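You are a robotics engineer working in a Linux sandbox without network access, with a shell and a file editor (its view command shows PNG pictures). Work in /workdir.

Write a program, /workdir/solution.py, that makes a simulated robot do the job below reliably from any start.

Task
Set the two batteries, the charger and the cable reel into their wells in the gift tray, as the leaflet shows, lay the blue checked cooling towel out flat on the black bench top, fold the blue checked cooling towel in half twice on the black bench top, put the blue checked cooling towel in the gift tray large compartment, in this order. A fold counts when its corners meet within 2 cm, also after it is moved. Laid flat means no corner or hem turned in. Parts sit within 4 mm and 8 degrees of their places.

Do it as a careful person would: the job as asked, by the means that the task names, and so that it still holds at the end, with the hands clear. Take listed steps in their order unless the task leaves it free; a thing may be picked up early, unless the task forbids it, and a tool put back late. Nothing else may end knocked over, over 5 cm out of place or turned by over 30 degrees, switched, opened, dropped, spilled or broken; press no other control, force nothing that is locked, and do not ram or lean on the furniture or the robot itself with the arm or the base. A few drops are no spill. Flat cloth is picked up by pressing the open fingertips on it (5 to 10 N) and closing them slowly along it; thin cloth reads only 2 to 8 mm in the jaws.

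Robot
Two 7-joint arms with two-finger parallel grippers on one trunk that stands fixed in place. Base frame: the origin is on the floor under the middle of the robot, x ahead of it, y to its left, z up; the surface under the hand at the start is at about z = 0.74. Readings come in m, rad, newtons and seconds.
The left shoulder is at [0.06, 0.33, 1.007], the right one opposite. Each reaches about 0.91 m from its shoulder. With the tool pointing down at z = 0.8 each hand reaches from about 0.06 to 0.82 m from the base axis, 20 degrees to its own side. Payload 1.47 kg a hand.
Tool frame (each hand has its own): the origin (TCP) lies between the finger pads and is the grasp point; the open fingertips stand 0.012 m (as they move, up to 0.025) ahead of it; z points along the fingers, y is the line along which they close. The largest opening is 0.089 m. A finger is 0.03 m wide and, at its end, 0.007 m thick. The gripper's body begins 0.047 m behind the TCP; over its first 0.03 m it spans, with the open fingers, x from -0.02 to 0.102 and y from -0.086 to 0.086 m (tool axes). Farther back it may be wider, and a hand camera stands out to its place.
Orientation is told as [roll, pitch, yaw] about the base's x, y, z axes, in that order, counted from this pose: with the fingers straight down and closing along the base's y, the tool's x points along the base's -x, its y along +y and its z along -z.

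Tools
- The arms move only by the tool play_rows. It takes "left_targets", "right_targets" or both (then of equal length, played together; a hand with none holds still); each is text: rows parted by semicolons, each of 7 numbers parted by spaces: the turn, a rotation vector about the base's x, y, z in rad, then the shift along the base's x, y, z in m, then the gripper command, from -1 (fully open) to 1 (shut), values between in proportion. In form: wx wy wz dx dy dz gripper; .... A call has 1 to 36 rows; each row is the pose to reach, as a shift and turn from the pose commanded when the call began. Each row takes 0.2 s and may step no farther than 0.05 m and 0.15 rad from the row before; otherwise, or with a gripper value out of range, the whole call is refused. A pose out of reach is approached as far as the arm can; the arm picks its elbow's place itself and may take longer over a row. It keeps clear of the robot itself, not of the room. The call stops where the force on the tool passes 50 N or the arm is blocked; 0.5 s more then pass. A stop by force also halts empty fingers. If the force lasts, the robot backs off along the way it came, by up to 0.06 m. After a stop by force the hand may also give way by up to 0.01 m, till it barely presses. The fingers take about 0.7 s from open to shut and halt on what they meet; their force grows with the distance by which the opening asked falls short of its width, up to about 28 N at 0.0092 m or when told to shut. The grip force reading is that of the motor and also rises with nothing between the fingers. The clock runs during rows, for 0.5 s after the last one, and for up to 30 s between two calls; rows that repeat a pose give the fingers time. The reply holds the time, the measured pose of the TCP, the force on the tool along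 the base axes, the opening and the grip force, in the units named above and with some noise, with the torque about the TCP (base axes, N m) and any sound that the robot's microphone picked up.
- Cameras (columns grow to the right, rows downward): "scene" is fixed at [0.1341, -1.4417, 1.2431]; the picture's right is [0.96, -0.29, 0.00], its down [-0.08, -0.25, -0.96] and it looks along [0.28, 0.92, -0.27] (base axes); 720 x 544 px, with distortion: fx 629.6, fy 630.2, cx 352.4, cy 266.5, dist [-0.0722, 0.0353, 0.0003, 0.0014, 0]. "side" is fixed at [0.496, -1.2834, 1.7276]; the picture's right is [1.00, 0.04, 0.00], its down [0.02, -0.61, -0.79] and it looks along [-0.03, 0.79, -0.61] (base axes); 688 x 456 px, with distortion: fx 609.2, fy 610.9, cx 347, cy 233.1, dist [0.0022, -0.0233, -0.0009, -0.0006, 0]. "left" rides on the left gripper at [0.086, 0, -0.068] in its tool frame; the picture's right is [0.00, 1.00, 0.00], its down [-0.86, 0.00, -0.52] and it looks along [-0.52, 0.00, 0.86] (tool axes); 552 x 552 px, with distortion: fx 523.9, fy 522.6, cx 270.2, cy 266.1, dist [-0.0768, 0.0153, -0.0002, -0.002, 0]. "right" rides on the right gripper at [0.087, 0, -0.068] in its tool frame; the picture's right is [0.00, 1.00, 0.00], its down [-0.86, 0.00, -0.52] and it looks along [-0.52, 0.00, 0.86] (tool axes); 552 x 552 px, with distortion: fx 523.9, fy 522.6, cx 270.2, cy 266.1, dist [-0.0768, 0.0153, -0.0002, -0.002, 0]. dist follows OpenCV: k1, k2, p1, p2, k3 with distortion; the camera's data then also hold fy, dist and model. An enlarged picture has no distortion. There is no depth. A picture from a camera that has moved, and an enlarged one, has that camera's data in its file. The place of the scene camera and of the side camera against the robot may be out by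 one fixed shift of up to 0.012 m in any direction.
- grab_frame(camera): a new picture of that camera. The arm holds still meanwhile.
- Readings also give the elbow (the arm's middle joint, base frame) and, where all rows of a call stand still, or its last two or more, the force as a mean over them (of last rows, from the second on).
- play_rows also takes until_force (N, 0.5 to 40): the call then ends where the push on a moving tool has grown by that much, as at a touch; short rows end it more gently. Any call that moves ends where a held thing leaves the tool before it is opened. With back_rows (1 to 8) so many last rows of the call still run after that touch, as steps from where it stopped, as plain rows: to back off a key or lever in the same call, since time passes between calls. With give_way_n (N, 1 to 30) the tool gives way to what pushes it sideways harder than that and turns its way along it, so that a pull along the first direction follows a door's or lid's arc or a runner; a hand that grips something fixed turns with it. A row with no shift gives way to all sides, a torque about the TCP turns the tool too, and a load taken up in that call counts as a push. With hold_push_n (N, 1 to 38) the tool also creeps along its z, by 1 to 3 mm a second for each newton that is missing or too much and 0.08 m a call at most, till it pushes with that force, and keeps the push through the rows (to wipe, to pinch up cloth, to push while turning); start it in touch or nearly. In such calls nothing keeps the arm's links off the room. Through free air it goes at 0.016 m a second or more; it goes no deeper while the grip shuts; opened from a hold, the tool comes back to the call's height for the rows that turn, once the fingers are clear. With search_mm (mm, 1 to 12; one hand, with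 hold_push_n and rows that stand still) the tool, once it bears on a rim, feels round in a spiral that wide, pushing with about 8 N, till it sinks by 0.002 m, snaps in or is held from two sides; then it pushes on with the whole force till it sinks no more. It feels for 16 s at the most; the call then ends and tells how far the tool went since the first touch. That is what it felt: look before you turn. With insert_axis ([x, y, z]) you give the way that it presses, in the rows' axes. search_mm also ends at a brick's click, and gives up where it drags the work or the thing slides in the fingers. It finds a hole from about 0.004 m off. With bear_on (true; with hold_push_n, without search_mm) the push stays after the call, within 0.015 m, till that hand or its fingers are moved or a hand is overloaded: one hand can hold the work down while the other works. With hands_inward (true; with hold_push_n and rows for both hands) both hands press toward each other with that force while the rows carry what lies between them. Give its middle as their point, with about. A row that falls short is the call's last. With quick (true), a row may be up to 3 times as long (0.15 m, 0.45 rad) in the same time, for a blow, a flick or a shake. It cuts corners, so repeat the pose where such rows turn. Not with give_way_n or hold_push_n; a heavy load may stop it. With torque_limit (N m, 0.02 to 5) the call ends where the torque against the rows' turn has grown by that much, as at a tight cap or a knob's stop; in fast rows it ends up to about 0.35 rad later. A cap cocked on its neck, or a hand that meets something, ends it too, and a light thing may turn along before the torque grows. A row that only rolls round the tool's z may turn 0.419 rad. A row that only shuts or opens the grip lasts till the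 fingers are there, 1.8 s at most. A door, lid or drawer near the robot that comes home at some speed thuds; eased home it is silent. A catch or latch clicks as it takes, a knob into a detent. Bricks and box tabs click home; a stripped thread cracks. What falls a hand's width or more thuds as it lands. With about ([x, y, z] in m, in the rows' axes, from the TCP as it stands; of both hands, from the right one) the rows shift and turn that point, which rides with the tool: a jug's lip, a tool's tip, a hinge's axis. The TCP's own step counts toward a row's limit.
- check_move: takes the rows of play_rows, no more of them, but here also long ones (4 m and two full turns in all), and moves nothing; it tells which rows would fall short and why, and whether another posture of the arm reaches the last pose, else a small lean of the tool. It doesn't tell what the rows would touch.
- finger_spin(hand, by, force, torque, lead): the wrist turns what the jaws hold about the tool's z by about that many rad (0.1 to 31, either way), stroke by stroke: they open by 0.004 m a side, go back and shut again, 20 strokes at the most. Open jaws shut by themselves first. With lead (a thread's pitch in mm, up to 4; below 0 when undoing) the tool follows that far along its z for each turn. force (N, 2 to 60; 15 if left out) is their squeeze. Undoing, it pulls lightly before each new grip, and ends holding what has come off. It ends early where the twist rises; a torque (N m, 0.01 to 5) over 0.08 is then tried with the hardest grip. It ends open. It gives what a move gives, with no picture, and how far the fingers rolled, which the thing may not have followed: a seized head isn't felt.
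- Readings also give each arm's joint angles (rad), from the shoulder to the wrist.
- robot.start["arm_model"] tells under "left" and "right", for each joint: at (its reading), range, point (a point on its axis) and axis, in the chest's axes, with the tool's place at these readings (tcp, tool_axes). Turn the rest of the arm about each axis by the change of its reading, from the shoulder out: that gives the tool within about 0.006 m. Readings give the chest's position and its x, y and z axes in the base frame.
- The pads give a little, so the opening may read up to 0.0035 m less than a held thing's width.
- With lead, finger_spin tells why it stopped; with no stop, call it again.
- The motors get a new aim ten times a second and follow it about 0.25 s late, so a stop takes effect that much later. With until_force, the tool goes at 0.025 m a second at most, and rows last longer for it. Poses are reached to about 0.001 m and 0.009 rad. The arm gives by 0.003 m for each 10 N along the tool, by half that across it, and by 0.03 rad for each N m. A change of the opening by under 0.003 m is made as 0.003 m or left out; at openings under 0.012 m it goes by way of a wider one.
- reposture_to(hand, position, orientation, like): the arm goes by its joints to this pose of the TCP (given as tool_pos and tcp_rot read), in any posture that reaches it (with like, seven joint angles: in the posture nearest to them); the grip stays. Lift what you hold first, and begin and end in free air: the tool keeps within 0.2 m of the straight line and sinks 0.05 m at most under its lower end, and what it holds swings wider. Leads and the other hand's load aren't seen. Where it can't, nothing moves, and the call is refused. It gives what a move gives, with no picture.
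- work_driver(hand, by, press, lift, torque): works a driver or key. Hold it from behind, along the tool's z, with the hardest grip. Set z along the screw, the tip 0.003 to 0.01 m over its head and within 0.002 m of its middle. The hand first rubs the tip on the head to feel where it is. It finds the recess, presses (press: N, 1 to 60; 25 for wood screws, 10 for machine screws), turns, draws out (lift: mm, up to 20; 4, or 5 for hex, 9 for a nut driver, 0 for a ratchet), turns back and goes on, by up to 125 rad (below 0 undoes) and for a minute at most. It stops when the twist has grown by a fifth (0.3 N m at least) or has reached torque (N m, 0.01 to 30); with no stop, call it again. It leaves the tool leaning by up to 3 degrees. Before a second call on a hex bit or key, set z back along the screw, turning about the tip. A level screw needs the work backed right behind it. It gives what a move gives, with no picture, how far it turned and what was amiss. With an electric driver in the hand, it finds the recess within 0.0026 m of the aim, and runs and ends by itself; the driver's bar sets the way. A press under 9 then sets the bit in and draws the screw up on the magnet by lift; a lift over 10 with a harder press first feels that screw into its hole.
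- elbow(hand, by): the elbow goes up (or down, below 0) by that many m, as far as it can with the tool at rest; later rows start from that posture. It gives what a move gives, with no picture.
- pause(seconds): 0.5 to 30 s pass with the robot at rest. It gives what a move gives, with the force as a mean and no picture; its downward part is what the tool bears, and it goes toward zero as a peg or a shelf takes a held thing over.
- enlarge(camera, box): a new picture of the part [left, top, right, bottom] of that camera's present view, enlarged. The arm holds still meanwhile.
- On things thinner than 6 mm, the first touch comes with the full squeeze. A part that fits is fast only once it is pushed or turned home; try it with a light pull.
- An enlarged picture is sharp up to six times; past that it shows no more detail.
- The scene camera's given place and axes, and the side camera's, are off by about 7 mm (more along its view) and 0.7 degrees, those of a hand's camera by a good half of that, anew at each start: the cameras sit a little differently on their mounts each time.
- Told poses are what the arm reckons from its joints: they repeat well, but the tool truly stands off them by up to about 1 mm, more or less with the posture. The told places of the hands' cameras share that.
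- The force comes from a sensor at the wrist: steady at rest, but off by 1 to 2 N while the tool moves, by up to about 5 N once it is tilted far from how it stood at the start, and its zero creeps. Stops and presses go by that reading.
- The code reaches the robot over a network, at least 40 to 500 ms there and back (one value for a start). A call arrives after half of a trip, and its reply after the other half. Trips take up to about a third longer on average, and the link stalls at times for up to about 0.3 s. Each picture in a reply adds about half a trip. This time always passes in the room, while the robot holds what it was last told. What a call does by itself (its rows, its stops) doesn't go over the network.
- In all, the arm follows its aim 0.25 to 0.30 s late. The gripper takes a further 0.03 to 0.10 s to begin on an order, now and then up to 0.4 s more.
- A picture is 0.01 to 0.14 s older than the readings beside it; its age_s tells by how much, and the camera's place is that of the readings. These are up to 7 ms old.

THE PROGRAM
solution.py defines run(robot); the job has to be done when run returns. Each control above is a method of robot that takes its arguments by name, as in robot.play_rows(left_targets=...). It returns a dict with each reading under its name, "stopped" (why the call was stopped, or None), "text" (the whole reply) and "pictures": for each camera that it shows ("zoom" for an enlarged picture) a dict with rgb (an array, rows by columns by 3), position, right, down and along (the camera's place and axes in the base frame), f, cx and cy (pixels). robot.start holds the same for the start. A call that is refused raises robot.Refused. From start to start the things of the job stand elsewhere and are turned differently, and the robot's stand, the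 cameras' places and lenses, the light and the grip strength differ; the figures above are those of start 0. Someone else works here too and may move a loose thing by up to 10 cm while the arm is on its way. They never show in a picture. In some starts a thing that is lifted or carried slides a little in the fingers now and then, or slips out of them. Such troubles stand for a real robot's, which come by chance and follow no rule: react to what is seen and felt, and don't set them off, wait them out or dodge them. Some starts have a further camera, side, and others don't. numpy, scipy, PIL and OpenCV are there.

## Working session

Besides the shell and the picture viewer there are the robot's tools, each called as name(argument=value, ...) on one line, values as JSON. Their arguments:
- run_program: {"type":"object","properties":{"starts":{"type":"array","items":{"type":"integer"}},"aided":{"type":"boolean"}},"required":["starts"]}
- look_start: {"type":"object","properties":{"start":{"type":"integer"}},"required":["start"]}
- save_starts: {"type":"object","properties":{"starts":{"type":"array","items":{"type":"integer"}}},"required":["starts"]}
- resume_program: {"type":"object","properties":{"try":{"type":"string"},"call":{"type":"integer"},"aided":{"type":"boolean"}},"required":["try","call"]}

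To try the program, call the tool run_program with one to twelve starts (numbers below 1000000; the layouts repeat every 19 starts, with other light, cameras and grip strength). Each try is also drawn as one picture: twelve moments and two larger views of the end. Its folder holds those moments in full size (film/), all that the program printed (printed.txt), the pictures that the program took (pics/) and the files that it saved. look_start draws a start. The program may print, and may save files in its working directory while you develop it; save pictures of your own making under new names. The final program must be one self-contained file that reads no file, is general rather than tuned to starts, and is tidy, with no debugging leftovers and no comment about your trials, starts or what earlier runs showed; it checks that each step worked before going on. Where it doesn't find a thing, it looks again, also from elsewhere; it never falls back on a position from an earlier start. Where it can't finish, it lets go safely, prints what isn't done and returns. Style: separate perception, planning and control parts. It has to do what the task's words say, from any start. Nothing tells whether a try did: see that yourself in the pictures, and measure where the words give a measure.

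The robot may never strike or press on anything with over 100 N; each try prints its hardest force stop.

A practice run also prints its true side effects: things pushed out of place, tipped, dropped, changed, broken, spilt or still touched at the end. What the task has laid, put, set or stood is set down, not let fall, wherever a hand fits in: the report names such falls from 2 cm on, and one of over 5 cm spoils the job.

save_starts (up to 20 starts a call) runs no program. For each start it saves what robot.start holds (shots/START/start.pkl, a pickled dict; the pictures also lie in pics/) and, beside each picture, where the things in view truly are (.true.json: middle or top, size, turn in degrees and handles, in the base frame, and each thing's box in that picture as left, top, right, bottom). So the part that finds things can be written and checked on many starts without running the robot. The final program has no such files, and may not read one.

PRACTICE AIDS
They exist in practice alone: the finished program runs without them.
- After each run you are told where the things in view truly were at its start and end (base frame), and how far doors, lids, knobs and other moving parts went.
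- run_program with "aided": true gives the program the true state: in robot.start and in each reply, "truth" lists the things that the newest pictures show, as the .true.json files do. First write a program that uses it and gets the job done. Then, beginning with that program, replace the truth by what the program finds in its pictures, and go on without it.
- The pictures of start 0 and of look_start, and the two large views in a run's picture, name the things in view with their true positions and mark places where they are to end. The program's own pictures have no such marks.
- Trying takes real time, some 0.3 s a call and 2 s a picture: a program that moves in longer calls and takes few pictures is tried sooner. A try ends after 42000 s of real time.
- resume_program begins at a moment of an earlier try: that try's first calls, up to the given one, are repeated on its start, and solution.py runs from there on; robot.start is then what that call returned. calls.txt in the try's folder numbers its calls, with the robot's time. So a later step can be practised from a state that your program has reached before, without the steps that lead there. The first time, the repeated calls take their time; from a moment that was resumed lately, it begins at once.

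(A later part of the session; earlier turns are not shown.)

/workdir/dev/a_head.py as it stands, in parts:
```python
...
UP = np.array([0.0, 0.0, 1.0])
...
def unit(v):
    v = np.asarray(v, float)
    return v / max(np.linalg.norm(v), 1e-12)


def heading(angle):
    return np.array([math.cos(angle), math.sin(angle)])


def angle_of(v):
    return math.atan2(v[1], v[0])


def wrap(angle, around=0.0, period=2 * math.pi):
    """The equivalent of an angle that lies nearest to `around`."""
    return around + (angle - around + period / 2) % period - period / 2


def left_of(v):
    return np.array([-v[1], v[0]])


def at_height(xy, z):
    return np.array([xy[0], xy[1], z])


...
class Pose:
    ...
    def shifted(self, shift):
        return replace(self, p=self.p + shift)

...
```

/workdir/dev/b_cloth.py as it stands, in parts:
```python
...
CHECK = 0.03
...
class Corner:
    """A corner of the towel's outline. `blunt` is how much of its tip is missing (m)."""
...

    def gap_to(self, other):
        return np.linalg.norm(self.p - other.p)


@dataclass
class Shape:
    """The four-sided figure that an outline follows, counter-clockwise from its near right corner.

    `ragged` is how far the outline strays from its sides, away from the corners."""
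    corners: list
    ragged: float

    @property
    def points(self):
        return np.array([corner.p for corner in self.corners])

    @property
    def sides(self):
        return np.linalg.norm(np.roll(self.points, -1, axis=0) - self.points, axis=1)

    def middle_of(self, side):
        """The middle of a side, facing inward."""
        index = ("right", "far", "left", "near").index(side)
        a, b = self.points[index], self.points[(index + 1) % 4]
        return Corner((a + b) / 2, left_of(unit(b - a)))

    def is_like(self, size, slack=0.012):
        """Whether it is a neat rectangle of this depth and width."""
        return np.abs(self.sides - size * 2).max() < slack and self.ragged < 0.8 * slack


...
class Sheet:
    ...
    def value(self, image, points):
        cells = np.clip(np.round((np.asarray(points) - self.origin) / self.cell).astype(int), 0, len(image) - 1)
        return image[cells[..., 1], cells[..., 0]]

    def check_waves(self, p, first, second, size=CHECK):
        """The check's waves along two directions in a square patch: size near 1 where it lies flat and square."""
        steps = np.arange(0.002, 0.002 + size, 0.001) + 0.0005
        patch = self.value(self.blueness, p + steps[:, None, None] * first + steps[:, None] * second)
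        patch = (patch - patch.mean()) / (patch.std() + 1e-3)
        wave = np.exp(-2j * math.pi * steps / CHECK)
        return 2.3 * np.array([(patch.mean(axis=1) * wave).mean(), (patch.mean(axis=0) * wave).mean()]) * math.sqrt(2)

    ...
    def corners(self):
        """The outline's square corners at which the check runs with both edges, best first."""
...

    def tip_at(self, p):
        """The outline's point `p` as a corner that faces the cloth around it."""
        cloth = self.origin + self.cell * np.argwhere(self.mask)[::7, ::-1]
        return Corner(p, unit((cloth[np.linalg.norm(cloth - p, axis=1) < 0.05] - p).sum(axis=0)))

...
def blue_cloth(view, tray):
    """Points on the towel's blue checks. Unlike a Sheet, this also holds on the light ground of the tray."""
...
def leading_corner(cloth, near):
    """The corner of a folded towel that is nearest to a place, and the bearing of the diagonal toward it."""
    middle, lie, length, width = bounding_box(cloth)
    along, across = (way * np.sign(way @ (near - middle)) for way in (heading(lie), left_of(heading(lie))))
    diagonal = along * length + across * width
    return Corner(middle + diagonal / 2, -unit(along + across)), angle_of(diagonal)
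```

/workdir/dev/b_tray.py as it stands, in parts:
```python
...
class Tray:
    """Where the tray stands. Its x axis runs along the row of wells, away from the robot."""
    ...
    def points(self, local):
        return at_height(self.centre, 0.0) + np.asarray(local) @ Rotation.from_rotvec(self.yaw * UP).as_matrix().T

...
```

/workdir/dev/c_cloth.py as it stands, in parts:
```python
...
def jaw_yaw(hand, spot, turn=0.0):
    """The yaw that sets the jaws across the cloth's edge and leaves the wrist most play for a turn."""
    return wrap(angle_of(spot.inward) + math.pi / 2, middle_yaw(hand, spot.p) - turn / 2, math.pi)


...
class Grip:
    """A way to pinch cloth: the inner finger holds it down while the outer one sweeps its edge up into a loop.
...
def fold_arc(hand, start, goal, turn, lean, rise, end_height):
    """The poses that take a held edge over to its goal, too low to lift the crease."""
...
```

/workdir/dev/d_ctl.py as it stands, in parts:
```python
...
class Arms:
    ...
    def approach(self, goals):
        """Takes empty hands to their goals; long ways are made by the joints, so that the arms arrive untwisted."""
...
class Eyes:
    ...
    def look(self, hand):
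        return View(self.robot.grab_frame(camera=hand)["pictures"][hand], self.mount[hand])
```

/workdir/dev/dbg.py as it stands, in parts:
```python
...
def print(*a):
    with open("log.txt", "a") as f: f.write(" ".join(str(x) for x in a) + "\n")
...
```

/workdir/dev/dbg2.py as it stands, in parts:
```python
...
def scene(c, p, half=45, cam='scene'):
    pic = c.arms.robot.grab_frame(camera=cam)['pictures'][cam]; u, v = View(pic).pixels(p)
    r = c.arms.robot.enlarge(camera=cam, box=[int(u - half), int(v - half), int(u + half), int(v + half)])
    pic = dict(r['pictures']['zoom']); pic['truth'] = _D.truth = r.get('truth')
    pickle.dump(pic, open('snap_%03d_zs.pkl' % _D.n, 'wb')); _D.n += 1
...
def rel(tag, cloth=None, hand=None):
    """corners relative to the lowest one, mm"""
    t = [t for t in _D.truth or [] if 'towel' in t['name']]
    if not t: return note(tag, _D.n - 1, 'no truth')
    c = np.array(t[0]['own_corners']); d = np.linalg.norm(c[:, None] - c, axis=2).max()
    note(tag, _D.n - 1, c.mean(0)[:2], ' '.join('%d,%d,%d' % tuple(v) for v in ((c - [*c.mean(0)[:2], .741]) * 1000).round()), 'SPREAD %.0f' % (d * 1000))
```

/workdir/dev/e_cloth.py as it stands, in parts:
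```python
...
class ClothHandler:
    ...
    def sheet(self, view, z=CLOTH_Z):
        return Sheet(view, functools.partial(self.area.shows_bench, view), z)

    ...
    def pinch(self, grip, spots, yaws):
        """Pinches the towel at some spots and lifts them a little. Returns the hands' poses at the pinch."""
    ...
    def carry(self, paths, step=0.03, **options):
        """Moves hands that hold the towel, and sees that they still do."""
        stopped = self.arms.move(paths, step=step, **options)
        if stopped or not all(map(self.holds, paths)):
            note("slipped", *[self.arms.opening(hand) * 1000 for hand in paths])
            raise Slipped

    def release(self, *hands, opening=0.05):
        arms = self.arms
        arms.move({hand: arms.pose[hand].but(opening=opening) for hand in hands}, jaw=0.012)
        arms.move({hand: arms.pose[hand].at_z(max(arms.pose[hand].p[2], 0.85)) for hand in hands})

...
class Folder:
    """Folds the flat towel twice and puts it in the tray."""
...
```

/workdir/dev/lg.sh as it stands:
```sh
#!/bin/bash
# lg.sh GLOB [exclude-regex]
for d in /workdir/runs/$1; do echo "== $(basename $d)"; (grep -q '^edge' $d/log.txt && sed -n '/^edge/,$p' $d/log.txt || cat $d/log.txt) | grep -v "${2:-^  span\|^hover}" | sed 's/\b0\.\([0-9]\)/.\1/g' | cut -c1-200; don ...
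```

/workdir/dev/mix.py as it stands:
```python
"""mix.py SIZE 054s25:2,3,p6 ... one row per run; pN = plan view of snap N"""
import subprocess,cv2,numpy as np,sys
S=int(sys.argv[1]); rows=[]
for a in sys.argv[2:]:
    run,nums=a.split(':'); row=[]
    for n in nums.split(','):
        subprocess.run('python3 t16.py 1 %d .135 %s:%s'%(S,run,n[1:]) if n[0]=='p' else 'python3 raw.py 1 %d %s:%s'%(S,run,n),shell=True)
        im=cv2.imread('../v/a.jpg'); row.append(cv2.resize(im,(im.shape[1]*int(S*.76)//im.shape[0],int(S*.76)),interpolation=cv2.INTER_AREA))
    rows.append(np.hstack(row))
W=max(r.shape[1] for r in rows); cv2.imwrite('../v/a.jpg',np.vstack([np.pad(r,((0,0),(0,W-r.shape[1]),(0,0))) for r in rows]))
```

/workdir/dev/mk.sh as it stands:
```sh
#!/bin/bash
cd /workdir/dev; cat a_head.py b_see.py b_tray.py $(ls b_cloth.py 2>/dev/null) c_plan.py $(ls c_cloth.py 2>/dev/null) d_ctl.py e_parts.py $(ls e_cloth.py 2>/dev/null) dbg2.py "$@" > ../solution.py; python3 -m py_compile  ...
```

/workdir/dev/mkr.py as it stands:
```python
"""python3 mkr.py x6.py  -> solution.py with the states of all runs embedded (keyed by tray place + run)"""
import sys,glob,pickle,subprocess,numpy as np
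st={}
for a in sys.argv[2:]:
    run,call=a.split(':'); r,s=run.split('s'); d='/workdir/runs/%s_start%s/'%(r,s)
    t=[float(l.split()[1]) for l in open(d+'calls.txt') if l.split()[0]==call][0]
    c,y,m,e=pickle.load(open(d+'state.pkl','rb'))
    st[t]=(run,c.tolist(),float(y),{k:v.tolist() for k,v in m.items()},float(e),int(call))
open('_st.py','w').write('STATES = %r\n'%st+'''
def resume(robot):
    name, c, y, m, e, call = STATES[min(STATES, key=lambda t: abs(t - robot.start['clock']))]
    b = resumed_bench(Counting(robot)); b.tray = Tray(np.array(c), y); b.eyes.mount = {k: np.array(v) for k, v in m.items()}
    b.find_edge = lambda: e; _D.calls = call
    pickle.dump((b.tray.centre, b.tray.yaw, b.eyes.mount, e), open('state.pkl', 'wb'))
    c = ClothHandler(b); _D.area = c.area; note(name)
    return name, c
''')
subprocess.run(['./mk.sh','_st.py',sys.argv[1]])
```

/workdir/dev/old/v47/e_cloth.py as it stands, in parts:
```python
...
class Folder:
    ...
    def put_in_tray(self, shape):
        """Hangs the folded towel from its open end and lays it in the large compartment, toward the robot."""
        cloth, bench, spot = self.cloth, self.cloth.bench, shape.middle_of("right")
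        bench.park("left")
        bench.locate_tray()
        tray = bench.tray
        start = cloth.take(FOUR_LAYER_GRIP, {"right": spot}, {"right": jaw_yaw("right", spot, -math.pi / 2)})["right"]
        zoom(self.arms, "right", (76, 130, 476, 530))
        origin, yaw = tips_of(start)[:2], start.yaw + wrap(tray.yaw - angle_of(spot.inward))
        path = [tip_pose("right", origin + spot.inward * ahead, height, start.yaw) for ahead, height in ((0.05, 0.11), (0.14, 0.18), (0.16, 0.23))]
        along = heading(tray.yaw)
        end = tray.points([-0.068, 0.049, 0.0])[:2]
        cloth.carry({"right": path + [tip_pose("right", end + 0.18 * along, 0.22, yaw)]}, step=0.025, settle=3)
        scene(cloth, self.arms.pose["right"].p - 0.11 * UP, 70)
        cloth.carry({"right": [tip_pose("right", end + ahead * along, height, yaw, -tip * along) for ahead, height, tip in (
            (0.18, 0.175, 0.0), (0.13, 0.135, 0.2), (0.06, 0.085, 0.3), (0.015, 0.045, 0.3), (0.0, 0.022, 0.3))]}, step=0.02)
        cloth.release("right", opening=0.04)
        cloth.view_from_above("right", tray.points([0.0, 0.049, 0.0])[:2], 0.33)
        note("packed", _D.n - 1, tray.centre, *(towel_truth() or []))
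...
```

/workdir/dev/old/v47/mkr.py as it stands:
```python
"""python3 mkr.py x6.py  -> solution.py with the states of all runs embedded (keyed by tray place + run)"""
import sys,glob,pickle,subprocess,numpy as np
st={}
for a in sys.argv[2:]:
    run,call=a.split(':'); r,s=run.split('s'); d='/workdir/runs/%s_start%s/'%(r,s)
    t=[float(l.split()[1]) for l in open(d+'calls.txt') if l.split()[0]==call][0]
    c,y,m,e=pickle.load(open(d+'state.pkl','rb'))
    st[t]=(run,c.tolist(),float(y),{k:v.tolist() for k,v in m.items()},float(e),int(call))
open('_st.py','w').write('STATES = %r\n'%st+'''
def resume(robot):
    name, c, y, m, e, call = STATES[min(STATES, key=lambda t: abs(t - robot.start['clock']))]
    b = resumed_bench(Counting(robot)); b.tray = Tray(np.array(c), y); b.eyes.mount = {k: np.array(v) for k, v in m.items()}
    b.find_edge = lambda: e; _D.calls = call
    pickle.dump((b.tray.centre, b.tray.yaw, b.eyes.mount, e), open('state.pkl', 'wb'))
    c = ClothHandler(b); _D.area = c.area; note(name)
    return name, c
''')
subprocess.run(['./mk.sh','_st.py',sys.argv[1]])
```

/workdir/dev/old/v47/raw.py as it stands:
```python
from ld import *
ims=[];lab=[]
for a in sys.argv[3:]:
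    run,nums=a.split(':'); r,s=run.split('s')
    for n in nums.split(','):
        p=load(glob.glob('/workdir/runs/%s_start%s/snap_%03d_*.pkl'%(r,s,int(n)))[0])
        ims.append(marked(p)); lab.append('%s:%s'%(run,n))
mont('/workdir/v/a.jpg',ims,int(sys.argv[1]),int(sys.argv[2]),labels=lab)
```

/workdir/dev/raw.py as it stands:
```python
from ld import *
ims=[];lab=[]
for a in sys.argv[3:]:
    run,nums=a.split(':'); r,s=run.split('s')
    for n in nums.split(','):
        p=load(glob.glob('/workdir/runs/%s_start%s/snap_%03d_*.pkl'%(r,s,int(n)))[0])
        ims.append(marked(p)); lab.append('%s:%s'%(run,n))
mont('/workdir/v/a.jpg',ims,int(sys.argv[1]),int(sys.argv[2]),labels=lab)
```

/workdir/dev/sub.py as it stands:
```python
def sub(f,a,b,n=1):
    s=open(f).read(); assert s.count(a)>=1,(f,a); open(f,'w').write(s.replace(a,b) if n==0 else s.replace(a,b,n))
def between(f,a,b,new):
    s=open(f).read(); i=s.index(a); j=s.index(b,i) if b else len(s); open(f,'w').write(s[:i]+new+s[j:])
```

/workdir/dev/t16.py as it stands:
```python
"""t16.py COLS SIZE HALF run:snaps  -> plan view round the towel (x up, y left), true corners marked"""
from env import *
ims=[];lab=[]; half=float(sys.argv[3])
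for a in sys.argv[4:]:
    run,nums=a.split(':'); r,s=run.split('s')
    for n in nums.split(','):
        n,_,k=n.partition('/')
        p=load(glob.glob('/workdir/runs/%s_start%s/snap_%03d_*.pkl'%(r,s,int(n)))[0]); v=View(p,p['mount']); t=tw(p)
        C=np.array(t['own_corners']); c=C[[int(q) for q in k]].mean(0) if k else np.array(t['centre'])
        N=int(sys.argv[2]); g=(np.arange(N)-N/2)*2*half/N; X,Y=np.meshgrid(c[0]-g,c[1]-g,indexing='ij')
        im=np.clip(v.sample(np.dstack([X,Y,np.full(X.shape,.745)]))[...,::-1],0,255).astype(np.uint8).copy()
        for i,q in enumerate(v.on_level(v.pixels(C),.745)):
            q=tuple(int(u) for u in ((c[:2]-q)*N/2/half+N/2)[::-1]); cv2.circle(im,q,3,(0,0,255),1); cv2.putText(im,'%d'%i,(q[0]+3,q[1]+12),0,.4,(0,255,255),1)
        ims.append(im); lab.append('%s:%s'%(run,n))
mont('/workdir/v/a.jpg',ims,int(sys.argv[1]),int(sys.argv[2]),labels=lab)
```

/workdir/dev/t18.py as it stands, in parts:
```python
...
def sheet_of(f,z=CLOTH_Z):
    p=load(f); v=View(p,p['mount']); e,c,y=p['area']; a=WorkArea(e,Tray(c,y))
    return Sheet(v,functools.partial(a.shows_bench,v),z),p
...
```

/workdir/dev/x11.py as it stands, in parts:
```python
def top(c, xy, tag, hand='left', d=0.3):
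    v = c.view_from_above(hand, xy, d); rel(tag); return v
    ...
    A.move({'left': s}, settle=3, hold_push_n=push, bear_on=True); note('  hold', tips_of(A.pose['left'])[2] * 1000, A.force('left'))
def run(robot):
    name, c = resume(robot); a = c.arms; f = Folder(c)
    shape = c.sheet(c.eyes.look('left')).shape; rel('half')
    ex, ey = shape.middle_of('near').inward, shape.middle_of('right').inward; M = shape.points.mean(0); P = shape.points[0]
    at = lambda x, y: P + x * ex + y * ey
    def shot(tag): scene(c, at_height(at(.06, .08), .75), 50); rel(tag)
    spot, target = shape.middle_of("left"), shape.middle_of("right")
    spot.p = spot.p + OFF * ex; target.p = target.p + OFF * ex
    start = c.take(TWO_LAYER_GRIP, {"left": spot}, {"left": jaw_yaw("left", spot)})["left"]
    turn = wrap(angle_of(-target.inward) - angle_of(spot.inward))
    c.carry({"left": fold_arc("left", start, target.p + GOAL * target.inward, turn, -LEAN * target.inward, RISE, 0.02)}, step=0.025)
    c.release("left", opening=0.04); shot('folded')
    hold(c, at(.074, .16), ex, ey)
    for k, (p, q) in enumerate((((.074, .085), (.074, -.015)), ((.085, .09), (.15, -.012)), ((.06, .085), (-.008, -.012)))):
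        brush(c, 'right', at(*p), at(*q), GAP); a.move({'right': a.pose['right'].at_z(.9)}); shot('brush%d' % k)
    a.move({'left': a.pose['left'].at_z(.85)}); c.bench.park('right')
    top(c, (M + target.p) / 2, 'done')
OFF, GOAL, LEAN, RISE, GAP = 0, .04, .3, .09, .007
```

View /workdir/v/a.jpg

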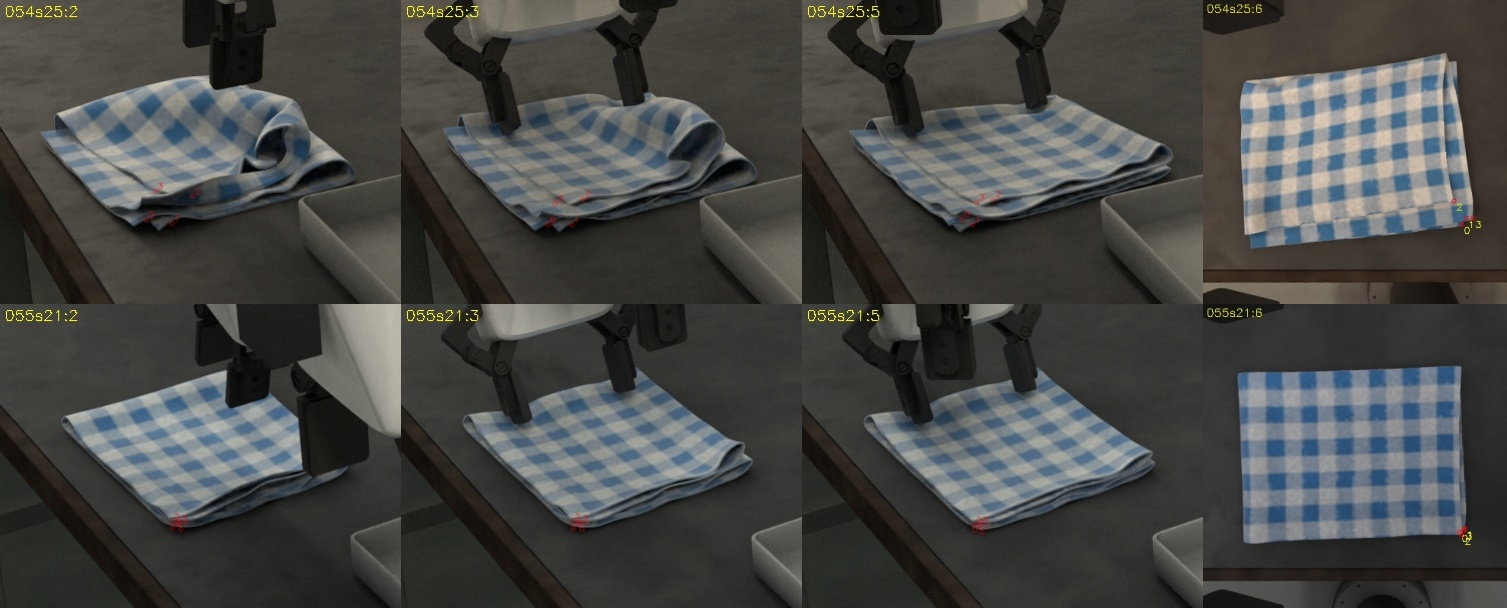

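```bash
cd /workdir/dev
python3 - <<'E'
s=open('x11.py').read()
i=s.index('def run(robot):')
open('x12.py','w').write(s[:i]+'''def run(robot):
    name, c = resume(robot); a = c.arms; f = Folder(c)
    shape = c.sheet(c.eyes.look('left')).shape; rel('half')
    ex, ey = shape.middle_of('near').inward, shape.middle_of('right').inward; M = shape.points.mean(0); P = shape.points[0]
    at = lambda x, y: P + x * ex + y * ey
    def shot(tag, y=.08, half=50): scene(c, at_height(at(.06, y), .78), half); rel(tag)
    spot, target = shape.corners[2], shape.corners[1]
    spot = Corner(spot.p - .004 * (ex + ey), spot.inward); target = Corner(target.p - .004 * (ex - ey), target.inward)
    grip = Grip(0.056, 0.038, 9, 0.002)
    yaws = {'left': jaw_yaw("left", spot, math.pi / 2)}
    a.approach({'left': grip.start('left', spot, yaws['left']).shifted(.075 * UP)})
    start = c.pinch(grip, {"left": spot}, yaws)["left"]
    path = fold_arc("left", start, target.p + GOAL * target.inward, math.pi / 2, np.zeros(2), RISE, 0.02)
    c.carry({'left': path[:2]}, step=.025); shot('a', .25, 65)
    c.carry({'left': path[2:3]}, step=.025); shot('b', .2, 65)
    c.carry({'left': path[3:4]}, step=.025); shot('c', .15, 65)
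    c.carry({'left': path[4:]}, step=.025)
    c.release("left", opening=0.04); shot('folded')
    top(c, (M + shape.middle_of('right').p) / 2, 'done')
GOAL, RISE = .038, .13
''')
E
python3 mkr.py x12.py 048s21:244 048s23:242 048s25:248 048s20:337
```

```text
(no output)
```

resume_program(try="048_start21", call=244, aided=true)

```text
start 21: the program ran to its end; ended at 516 s after 30 calls; force stops 0; side effects: none; picture: runs/056_start21/film.png
truly, at the start (base frame, m): gift battery middle [0.488, 0.038, 0.749], turned -98.0 degrees; gift battery middle [0.417, -0.225, 0.749], turned 79.0 degrees; charger middle [0.423, -0.382, 0.751], turned -110.0 degrees; cable reel middle [0.576, -0.104, 0.749], turned 63.0 degrees; blue checked cooling towel middle [0.65, 0.381, 0.758], its own corners [[0.583, 0.434, 0.741], [0.541, 0.366, 0.741], [0.757, 0.375, 0.742], [0.744, 0.485, 0.741]], 29% lying open; black bench top top [0.72, -0.02, 0.74], turned 90.0 degrees; gift tray large compartment top [0.61, -0.291, 0.744], turned -90.0 degrees; gift tray middle [0.61, -0.34, 0.755], turned -90.0 degrees; leaflet middle [0.905, -0.311, 0.873], turned -85.0 degrees
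truly, at the end (base frame, m): gift battery middle [0.558, -0.442, 0.753], turned 0.0 degrees; gift battery middle [0.516, -0.44, 0.754], turned -1.0 degrees; charger middle [0.619, -0.44, 0.755], turned -90.0 degrees; cable reel middle [0.689, -0.44, 0.753], turned 62.0 degrees; blue checked cooling towel middle [0.478, 0.02, 0.749], its own corners [[0.408, -0.068, 0.747], [0.412, -0.073, 0.749], [0.405, -0.044, 0.749], [0.448, -0.023, 0.743]], 25% lying open; black bench top top [0.72, -0.02, 0.74], turned 90.0 degrees; gift tray large compartment top [0.61, -0.291, 0.744], turned -90.0 degrees
```

resume_program(try="048_start25", call=248, aided=true)

```text
start 25: the program ran to its end; ended at 486 s after 30 calls; force stops 0; side effects: none; picture: runs/057_start25/film.png
truly, at the start (base frame, m): gift battery middle [0.492, 0.223, 0.749], turned -96.0 degrees; gift battery middle [0.323, -0.044, 0.749], turned -94.0 degrees; charger middle [0.321, -0.263, 0.751], turned 9.0 degrees; cable reel middle [0.473, 0.092, 0.749], turned -98.0 degrees; blue checked cooling towel middle [0.56, 0.485, 0.757], its own corners [[0.533, 0.569, 0.741], [0.462, 0.522, 0.741], [0.642, 0.403, 0.749], [0.724, 0.524, 0.741]], 32% lying open; black bench top top [0.62, 0.13, 0.74], turned 90.0 degrees; gift tray large compartment top [0.51, -0.141, 0.744], turned -90.0 degrees; gift tray middle [0.51, -0.19, 0.755], turned -90.0 degrees
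truly, at the end (base frame, m): gift battery middle [0.416, -0.29, 0.753], turned -1.0 degrees; gift battery middle [0.458, -0.29, 0.753], turned 0.0 degrees; charger middle [0.519, -0.29, 0.755], turned -90.0 degrees; cable reel middle [0.59, -0.291, 0.753], turned -100.0 degrees; blue checked cooling towel middle [0.379, 0.123, 0.751], its own corners [[0.307, 0.024, 0.746], [0.318, 0.02, 0.741], [0.337, 0.109, 0.743], [0.354, 0.115, 0.743]], 25% lying open; black bench top top [0.62, 0.13, 0.74], turned 90.0 degrees; gift tray large compartment top [0.51, -0.141, 0.744], turned -90.0 degrees; gift tray middle [0.51, -0.19, 0.755], turned -90.0 degrees
```

```bash
cd /workdir/dev; ./lg.sh '05[67]_*' 'touch' | cut -c1-150; python3 mix.py 400 056s21:1,2,3,4,p5 057s25:1,2,3,4,p5
```

```text
== 056_start21
048s21
half 0 [.401 .119] 5,-191,6 10,-195,7 -9,198,0 -5,187,2 SPREAD 394
pinched 5.200
a 1 [.42  .092] -12,-160,6 -8,-165,8 11,186,38 10,140,30 SPREAD 353
b 2 [.42  .015] -12,-83,6 -8,-88,8 -5,92,56 26,78,46 SPREAD 186
c 3 [ .433 -.036] -25,-32,6 -21,-37,8 19,36,11 27,34,16 SPREAD 87
folded 4 [ .418 -.052] -10,-16,6 -6,-21,8 -13,8,8 30,29,2 SPREAD 62
done 5 [ .418 -.052] -10,-16,6 -6,-21,8 -13,8,8 30,29,2 SPREAD 62
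== 057_start25
048s25
half 0 [.297 .215] 11,-192,4 21,-196,0 -6,198,2 -25,189,0 SPREAD 395
pinched 3.200
a 1 [.321 .184] -14,-160,5 -3,-164,0 8,168,22 8,157,12 SPREAD 334
b 2 [.321 .122] -14,-98,5 -3,-102,0 1,109,50 16,91,33 SPREAD 217
c 3 [.325 .087] -18,-63,5 -7,-67,0 14,56,18 10,74,18 SPREAD 143
folded 4 [.329 .067] -22,-43,5 -11,-47,0 8,42,2 25,48,2 SPREAD 102
done 5 [.329 .067] -22,-43,5 -11,-47,0 8,42,2 25,48,2 SPREAD 102
```

View /workdir/v/a.jpg

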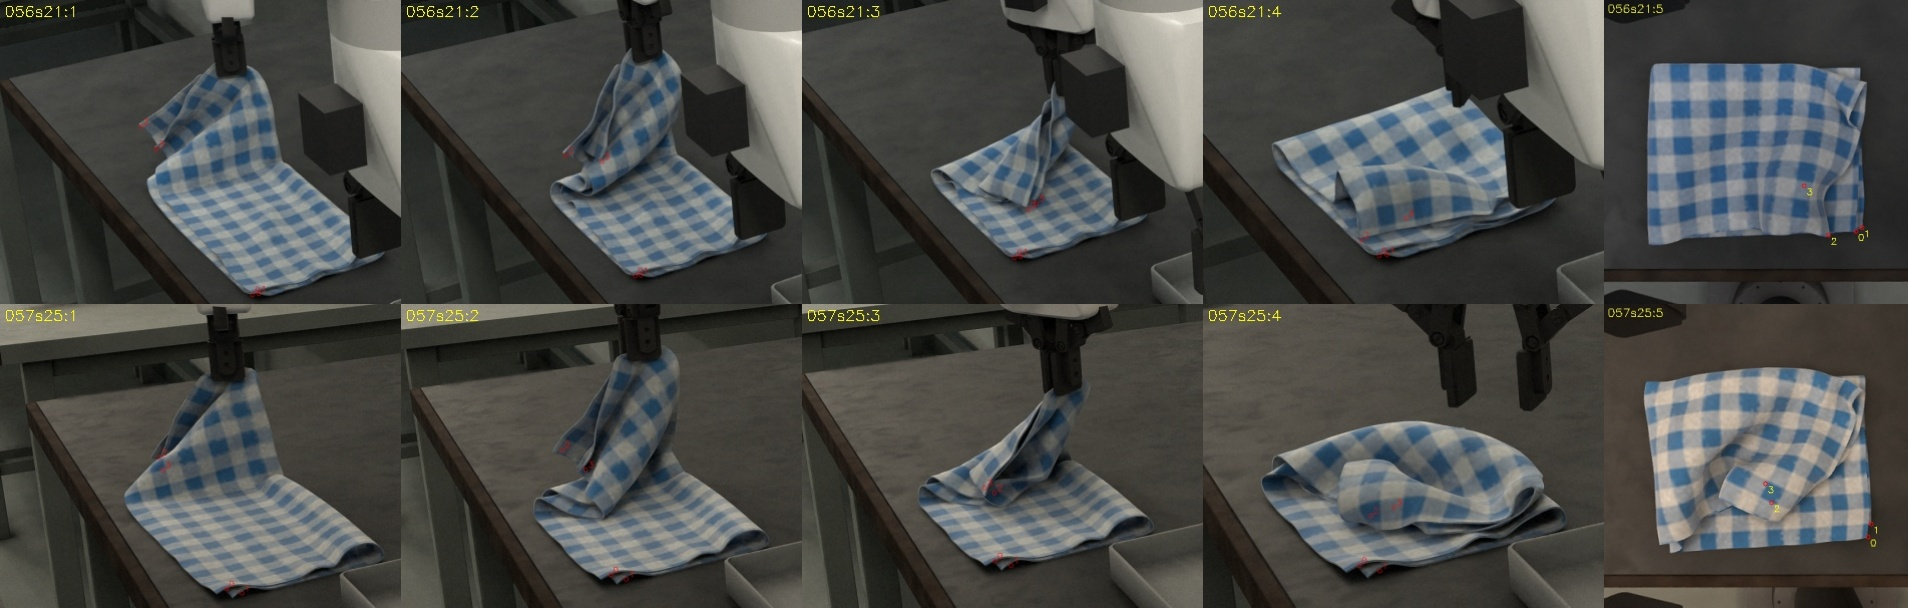

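```bash
cd /workdir/dev
python3 - <<'E'
s=open('x12.py').read()
s=s.replace("spot, target = shape.corners[2], shape.corners[1]","spot, target = shape.corners[3], shape.corners[0]")
s=s.replace("    spot = Corner(spot.p - .004 * (ex + ey), spot.inward); target = Corner(target.p - .004 * (ex - ey), target.inward)\n","")
s=s.replace("math.pi / 2)}","-math.pi / 2)}").replace("target.inward, math.pi / 2, np.zeros(2)","target.inward, -math.pi / 2, np.zeros(2)")
s=s.replace("Grip(0.056, 0.038, 9, 0.002)","Grip(0.056, 0.040, 9, 0.002)").replace("GOAL, RISE = .038, .13","GOAL, RISE = .04, .09")
open('x12.py','w').write(s)
E
python3 mkr.py x12.py 048s21:244 048s23:242 048s25:248 048s20:337
```

```text
(no output)
```

resume_program(try="048_start21", call=244, aided=true)

```text
start 21: the program ran to its end; ended at 513 s after 29 calls; force stops 0; side effects: none; picture: runs/058_start21/film.png
truly, at the start (base frame, m): gift battery middle [0.488, 0.038, 0.749], turned -98.0 degrees; gift battery middle [0.417, -0.225, 0.749], turned 79.0 degrees; charger middle [0.423, -0.382, 0.751], turned -110.0 degrees; cable reel middle [0.576, -0.104, 0.749], turned 63.0 degrees; blue checked cooling towel middle [0.65, 0.381, 0.758], its own corners [[0.583, 0.434, 0.741], [0.541, 0.366, 0.741], [0.757, 0.375, 0.742], [0.744, 0.485, 0.741]], 29% lying open; black bench top top [0.72, -0.02, 0.74], turned 90.0 degrees; gift tray large compartment top [0.61, -0.291, 0.744], turned -90.0 degrees; gift tray middle [0.61, -0.34, 0.755], turned -90.0 degrees; leaflet middle [0.905, -0.311, 0.873], turned -85.0 degrees
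truly, at the end (base frame, m): gift battery middle [0.558, -0.442, 0.753], turned 0.0 degrees; gift battery middle [0.516, -0.44, 0.754], turned -1.0 degrees; charger middle [0.619, -0.44, 0.755], turned -90.0 degrees; cable reel middle [0.689, -0.44, 0.753], turned 62.0 degrees; blue checked cooling towel middle [0.473, 0.024, 0.745], its own corners [[0.407, -0.074, 0.747], [0.41, -0.076, 0.747], [0.426, -0.063, 0.748], [0.418, -0.062, 0.755]], 26% lying open; black bench top top [0.72, -0.02, 0.74], turned 90.0 degrees; gift tray large compartment top [0.61, -0.291, 0.744], turned -90.0 degrees
```

resume_program(try="048_start25", call=248, aided=true)

```text
start 25: the program ran to its end; ended at 486 s after 29 calls; force stops 0; side effects: none; picture: runs/059_start25/film.png
truly, at the start (base frame, m): gift battery middle [0.492, 0.223, 0.749], turned -96.0 degrees; gift battery middle [0.323, -0.044, 0.749], turned -94.0 degrees; charger middle [0.321, -0.263, 0.751], turned 9.0 degrees; cable reel middle [0.473, 0.092, 0.749], turned -98.0 degrees; blue checked cooling towel middle [0.56, 0.485, 0.757], its own corners [[0.533, 0.569, 0.741], [0.462, 0.522, 0.741], [0.642, 0.403, 0.749], [0.724, 0.524, 0.741]], 32% lying open; black bench top top [0.62, 0.13, 0.74], turned 90.0 degrees; gift tray large compartment top [0.51, -0.141, 0.744], turned -90.0 degrees; gift tray middle [0.51, -0.19, 0.755], turned -90.0 degrees
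truly, at the end (base frame, m): gift battery middle [0.416, -0.29, 0.753], turned -1.0 degrees; gift battery middle [0.458, -0.29, 0.753], turned 0.0 degrees; charger middle [0.519, -0.29, 0.755], turned -90.0 degrees; cable reel middle [0.59, -0.291, 0.753], turned -100.0 degrees; blue checked cooling towel middle [0.356, 0.145, 0.746], its own corners [[0.305, 0.025, 0.744], [0.318, 0.019, 0.741], [0.229, 0.221, 0.725], [0.33, 0.037, 0.757]], 35% lying open; black bench top top [0.62, 0.13, 0.74], turned 90.0 degrees; gift tray large compartment top [0.51, -0.141, 0.744], turned -90.0 degrees; gift tray middle [0.51, -0.19, 0.755], turned -90.0 degrees
```

```bash
cd /workdir/dev; ./lg.sh '05[89]_*' 'touch' | cut -c1-150; python3 mix.py 400 058s21:1,2,3,4,p5 059s25:1,2,3,4,p5
```

```text
== 058_start21
048s21
half 0 [.401 .119] 5,-191,6 10,-195,7 -9,198,0 -5,187,2 SPREAD 394
pinched 2.700
a 1 [.414 .068] -8,-140,7 -4,-143,7 8,142,73 5,140,74 SPREAD 292
b 2 [.416 .025] -10,-97,7 -6,-100,7 10,98,90 7,98,91 SPREAD 215
c 3 [ .418 -.018] -12,-55,7 -8,-58,7 12,55,72 9,57,73 SPREAD 134
folded 4 [ .415 -.069] -8,-5,6 -5,-7,6 11,6,7 3,7,14 SPREAD 22
done 5 [ .415 -.069] -8,-5,6 -5,-7,6 11,6,7 3,7,14 SPREAD 22
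== 059_start25
048s25
half 0 [.297 .215] 11,-192,4 21,-196,0 -6,198,2 -25,189,0 SPREAD 395
pinched 2.400
a 1 [.305 .19 ] 0,-165,3 13,-170,0 -11,220,5 -3,116,79 SPREAD 391
b 2 [.307 .169] -2,-144,3 11,-149,0 -14,241,1 4,53,97 SPREAD 391
c 3 [.297 .127] 8,-102,3 21,-107,0 -52,199,-3 25,11,79 SPREAD 315
folded 4 [.295 .075] 10,-50,3 23,-56,0 -66,146,-16 35,-38,16 SPREAD 221
done 5 [.295 .075] 10,-50,3 23,-56,0 -66,146,-16 35,-38,16 SPREAD 221
```

View /workdir/v/a.jpg

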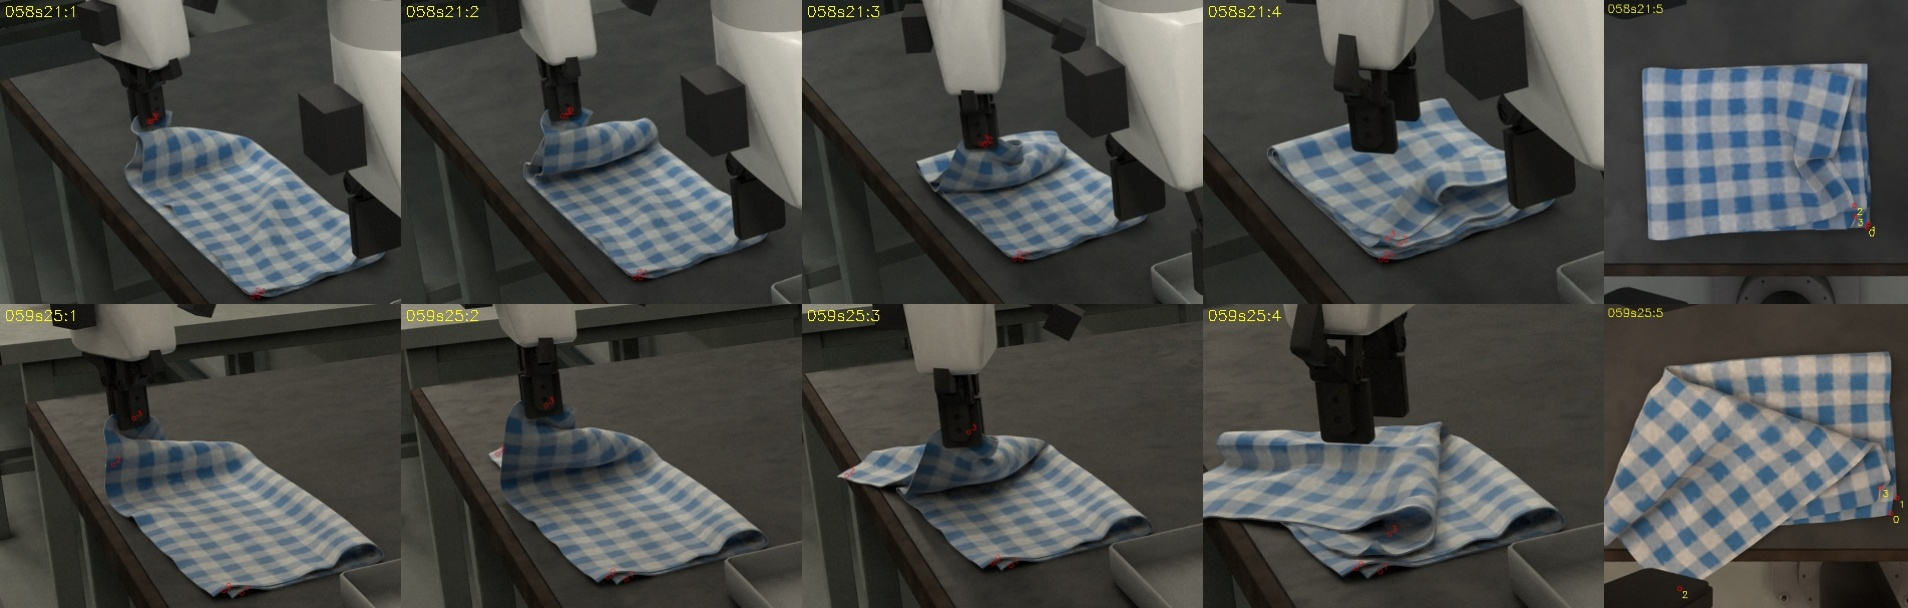

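```bash
cd /workdir/dev
mkdir -p old/v59; cp [a-e]_*.py old/v59/
python3 - <<'E'
from sub import *
sub('b_cloth.py','''    def gap_to(self, other):
        return np.linalg.norm(self.p - other.p)


@dataclass
class Shape:''','''    @property
    def edges(self):
        """The directions in which its two edges leave it, counter-clockwise."""
        return np.array([heading(angle_of(self.inward) + turn) for turn in (-math.pi / 4, math.pi / 4)])

    def gap_to(self, other):
        return np.linalg.norm(self.p - other.p)


@dataclass
class Shape:''')
sub('b_cloth.py','''    def tip_at(self, p):''','''    def corner_phases(self):
        """For each corner of the flat towel, the phases with which the check's waves leave it along its edges."""
        points, sides = self.shape.points, []
        for a, b in zip(points, np.roll(points, -1, axis=0)):
            along = unit(b - a)
            sides.append(np.mean([self.check_waves(a + along * at, along, left_of(along), 2 * CHECK)[1]
                                  for at in np.arange(CHECK, np.linalg.norm(b - a) - 3 * CHECK, CHECK)]))
        return [np.angle([sides[k - 1], sides[k]]) for k in range(4)]

    def corner_by_check(self, guess, phases):
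        """Where, within half a check of a guess, the top layer's check has its corner. A bent tip does not affect this."""
        corner, skip = guess, 0.014
        for _ in range(2):
            middle = corner.p + (skip + CHECK) * corner.edges.sum(axis=0)
            turned = [Corner(middle, heading(angle_of(guess.inward) + turn)) for turn in np.arange(-0.25, 0.26, 0.01)]
            waves = [self.check_waves(middle - CHECK * c.edges.sum(axis=0), *c.edges, 2 * CHECK) for c in turned]
            best, wave = max(zip(turned, waves), key=lambda pair: np.abs(pair[1]).sum())
            depth = wrap(CHECK + (np.angle(wave) - phases) * CHECK / (2 * math.pi), best.edges @ (middle - guess.p), CHECK)
            corner = Corner(middle - depth @ best.edges, best.inward, score=np.abs(wave).min())
        return corner

    def outermost(self, corner):
        """The corner that the edges of all layers together make near a given one. This also holds in the tray."""
        steps = np.arange(-0.035, 0.025, 0.0005)
        reaches = []
        for across, along in (corner.edges, corner.edges[::-1]):
            points = corner.p + steps[:, None, None] * across + np.arange(0.015, 0.075, 0.001)[:, None] * along
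            blue = np.percentile(self.value(self.blueness, points), 65, axis=1)
            ground = blue[:6].mean()
            reaches.append(steps[np.argmax(blue > ground + 0.3 * (np.percentile(blue[-60:], 15) - ground) + 0.02)])
        return Corner(corner.p + reaches @ corner.edges, corner.inward)

    def tip_at(self, p):''')
E
cat > t19.py <<'E'
from t18 import *
r=lambda v:(np.asarray(v)*1000).round().astype(int)
def stack(sh,guess,ph):
    o=sh.outermost(guess); t=sh.corner_by_check(Corner(o.p+.011*o.edges.sum(0),o.inward),ph); return t,sh.outermost(t)
for d in sorted(glob.glob('/workdir/runs/%s/'%sys.argv[1])):
    L=[l for l in open(d+'log.txt') if l.startswith(('survey','released','packed'))]
    for i,l in enumerate(L):
        if not l.startswith('released'): continue
        fs=[glob.glob(d+'snap_%03d_*.pkl'%int(L[k].split()[1]))[0] for k in (i-1,i+1,i+2,min(i+3,len(L)-1))]
        flat,p0=sheet_of(fs[0],.742); ph=flat.corner_phases(); half,p1=sheet_of(fs[1],.7435)
        F=np.array(tw(p0)['own_corners']); C=np.array(tw(p1)['own_corners']); P=flat.shape.points
        idx=[np.argmin(np.linalg.norm(F[:,:2]-q,axis=1)) for q in P]
        V=[flat.corner_by_check(c,q) for c,q in zip(flat.shape.corners,ph)]
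        print(d.split('/')[-2],'flat tip-virt',*[r(v.edges@(F[k,:2]-v.p)) for v,k in zip(V,idx)],'outer-virt',*[r(v.edges@(flat.outermost(v).p-v.p)) for v in V])
        for nm,k,kk in (('R',0,1),('L',3,2)):
            t,o=stack(half,half.shape.corners[k],ph[kk][::-1]); E=t.edges
            print('  ',nm,'margin',r(E@(t.p-o.p)),'top-prior',r(E@(t.p-V[k].p)),'toptip-top',r(E@(C[idx[kk],:2]-t.p)),'top-basetip',r(E@(t.p-C[idx[k],:2])),'%.2f'%t.score)
        if L[i+3:] and L[i+3].startswith('packed'):
            sh,p3=sheet_of(fs[3],.75); C=np.array(tw(p3)['own_corners']); tr=Tray(*p3['area'][1:]); b=blue_cloth(sh.view,tr)
            g,_=leading_corner(b,C[:,:2].mean(0)); t,o=stack(sh,g,ph[3][::-1]); E=t.edges
            print('   tray margin',r(E@(t.p-o.p)),'tips-outer',*[r(E@(C[k,:2]-o.p)) for k in idx],'%.2f'%t.score,os.path.basename(fs[3]))
E
python3 t19.py '048_*'
```

```text
048_start20 flat tip-virt [4 5] [8 4] [6 6] [0 0] outer-virt [-2 -1] [ 0 -1] [-2 -1] [-1 -2]
   R margin [1 1] top-prior [-11  -3] toptip-top [2 4] top-basetip [-12  -7] 1.45
   L margin [4 1] top-prior [ 6 -5] toptip-top [4 3] top-basetip [  8 -11] 1.45
   tray margin [17 20] tips-outer [ 1 11] [-1 14] [16 18] [18 23] 1.46 snap_059_right.pkl
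048_start21 flat tip-virt [5 5] [5 8] [2 3] [1 0] outer-virt [-28  -1] [-1 -1] [-2  0] [ 0 -1]
   R margin [-3  2] top-prior [-32   6] toptip-top [34  3] top-basetip [-39   1] 1.21
   L margin [ 5 25] top-prior [8 5] toptip-top [3 2] top-basetip [9 1] 1.45
   tray margin [15 27] tips-outer [ 5 10] [ 2 14] [14 10] [15 31] 1.38 snap_051_right.pkl
048_start23 flat tip-virt [-1 -1] [12  5] [5 2] [-2 -1] outer-virt [-21  -2] [0 1] [-3 -1] [-1 -2]
   R margin [23  2] top-prior [2 1] toptip-top [-2  2] top-basetip [ 3 -3] 1.47
   L margin [1 3] top-prior [-1 -5] toptip-top [6 4] top-basetip [ 3 -8] 1.47
   tray margin [15  7] tips-outer [-5 14] [-5 18] [12  8] [14 16] 1.36 snap_051_right.pkl
048_start24 flat tip-virt [1 3] [2 8] [7 3] [3 4] outer-virt [-2  0] [0 1] [-1 -1] [-1 -2]
   R margin [32  3] top-prior [-9 10] toptip-top [ 2 -1] top-basetip [-13   6] 1.35
   L margin [ 3 29] top-prior [7 3] toptip-top [2 4] top-basetip [3 0] 1.46
   tray margin [ 6 13] tips-outer [-1  2] [-3  8] [17  3] [10 15] 1.42 snap_060_right.pkl
048_start25 flat tip-virt [3 3] [6 8] [11 10] [-1  1] outer-virt [-1 -1] [0 0] [-1  1] [ 0 -1]
   R margin [35 -1] top-prior [-37   3] toptip-top [34  4] top-basetip [-43   0] 1.17
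   L margin [ 0 -1] top-prior [ -2 -21] toptip-top [9 2] top-basetip [ -2 -22] 1.44
   tray margin [ 1 21] tips-outer [-2 21] [-6 29] [11 23] [29 27] 0.82 snap_052_right.pkl
048_start25 flat tip-virt [4 6] [ 8 13] [3 8] [0 2] outer-virt [-26  -1] [0 0] [0 0] [ -1 -28]
   R margin [ 0 35] top-prior [-12   9] toptip-top [5 0] top-basetip [-21   6] 1.43
   L margin [ 1 25] top-prior [-6 -2] toptip-top [9 7] top-basetip [-10  -2] 1.44
   tray margin [7 1] tips-outer [21 -1] [6 8] [28  9] [11 27] 1.16 snap_078_right.pkl
048_start26 flat tip-virt [5 3] [5 6] [6 3] [1 0] outer-virt [-29  -1] [0 1] [-2  0] [  0 -30]
   R margin [26 10] top-prior [-6 13] toptip-top [3 3] top-basetip [-20   7] 1.41
   L margin [  0 -25] top-prior [ -5 -32] toptip-top [ 4 35] top-basetip [ -6 -27] 1.26
048_start26 flat tip-virt [2 1] [8 7] [3 2] [4 5] outer-virt [-1  0] [-1 -1] [0 1] [-1 -2]
   R margin [3 5] top-prior [8 6] toptip-top [4 6] top-basetip [1 5] 1.43
   L margin [0 0] top-prior [  2 -24] toptip-top [4 6] top-basetip [ -1 -29] 1.33
   tray margin [13  6] tips-outer [1 7] [ 5 16] [ 5 12] [28 22] 1.39 snap_088_right.pkl
```

```bash
cd /workdir/dev; sed -i 's/ground = blue\[:6\].mean()/ground = max(blue[:6].mean(), 0.0)/' b_cloth.py; python3 t19.py '048_*' | grep -v flat; python3 t16.py 3 500 .14 048s20:59 048s21:51 048s23:51 048s24:60 048s25:78 048s26:88
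```

```text
   R margin [1 1] top-prior [-11  -3] toptip-top [2 4] top-basetip [-12  -7] 1.45
   L margin [4 0] top-prior [ 6 -5] toptip-top [4 3] top-basetip [  8 -11] 1.45
   tray margin [17 19] tips-outer [ 1 11] [-1 14] [16 18] [18 23] 1.46 snap_059_right.pkl
   R margin [0 2] top-prior [-1  4] toptip-top [3 5] top-basetip [-8 -1] 1.39
   L margin [5 4] top-prior [8 5] toptip-top [3 2] top-basetip [9 1] 1.45
   tray margin [15 27] tips-outer [ 5 10] [ 2 14] [14 10] [15 31] 1.38 snap_051_right.pkl
   R margin [1 2] top-prior [2 1] toptip-top [-1  2] top-basetip [ 3 -3] 1.47
   L margin [1 3] top-prior [-1 -5] toptip-top [6 4] top-basetip [ 3 -8] 1.47
   tray margin [15  7] tips-outer [-5 14] [-5 18] [12  8] [14 16] 1.36 snap_051_right.pkl
   R margin [0 3] top-prior [-9 10] toptip-top [ 2 -1] top-basetip [-13   6] 1.35
   L margin [3 8] top-prior [7 3] toptip-top [2 4] top-basetip [3 0] 1.46
   tray margin [ 6 13] tips-outer [-1  2] [-3  8] [17  3] [10 15] 1.42 snap_060_right.pkl
   R margin [-2  1] top-prior [-7  2] toptip-top [4 5] top-basetip [-14   0] 1.43
   L margin [-3 -2] top-prior [ -1 -22] toptip-top [9 3] top-basetip [ -2 -23] 1.45
   tray margin [ 1 21] tips-outer [-2 21] [-6 29] [11 23] [29 27] 0.82 snap_052_right.pkl
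   R margin [-1  4] top-prior [-12   9] toptip-top [5 0] top-basetip [-21   6] 1.44
   L margin [-3  0] top-prior [-5 -3] toptip-top [8 8] top-basetip [-9 -3] 1.43
   tray margin [7 1] tips-outer [22 -1] [6 7] [29  9] [12 26] 1.16 snap_078_right.pkl
   R margin [ 0 10] top-prior [-6 12] toptip-top [3 4] top-basetip [-19   7] 1.42
   L margin [0 4] top-prior [-5 -1] toptip-top [4 3] top-basetip [-7  5] 1.43
   R margin [3 5] top-prior [8 6] toptip-top [4 6] top-basetip [1 5] 1.43
   L margin [ 0 -1] top-prior [  2 -24] toptip-top [3 6] top-basetip [ -1 -29] 1.33
   tray margin [13  6] tips-outer [1 7] [ 5 16] [ 5 12] [28 22] 1.39 snap_088_right.pkl
```

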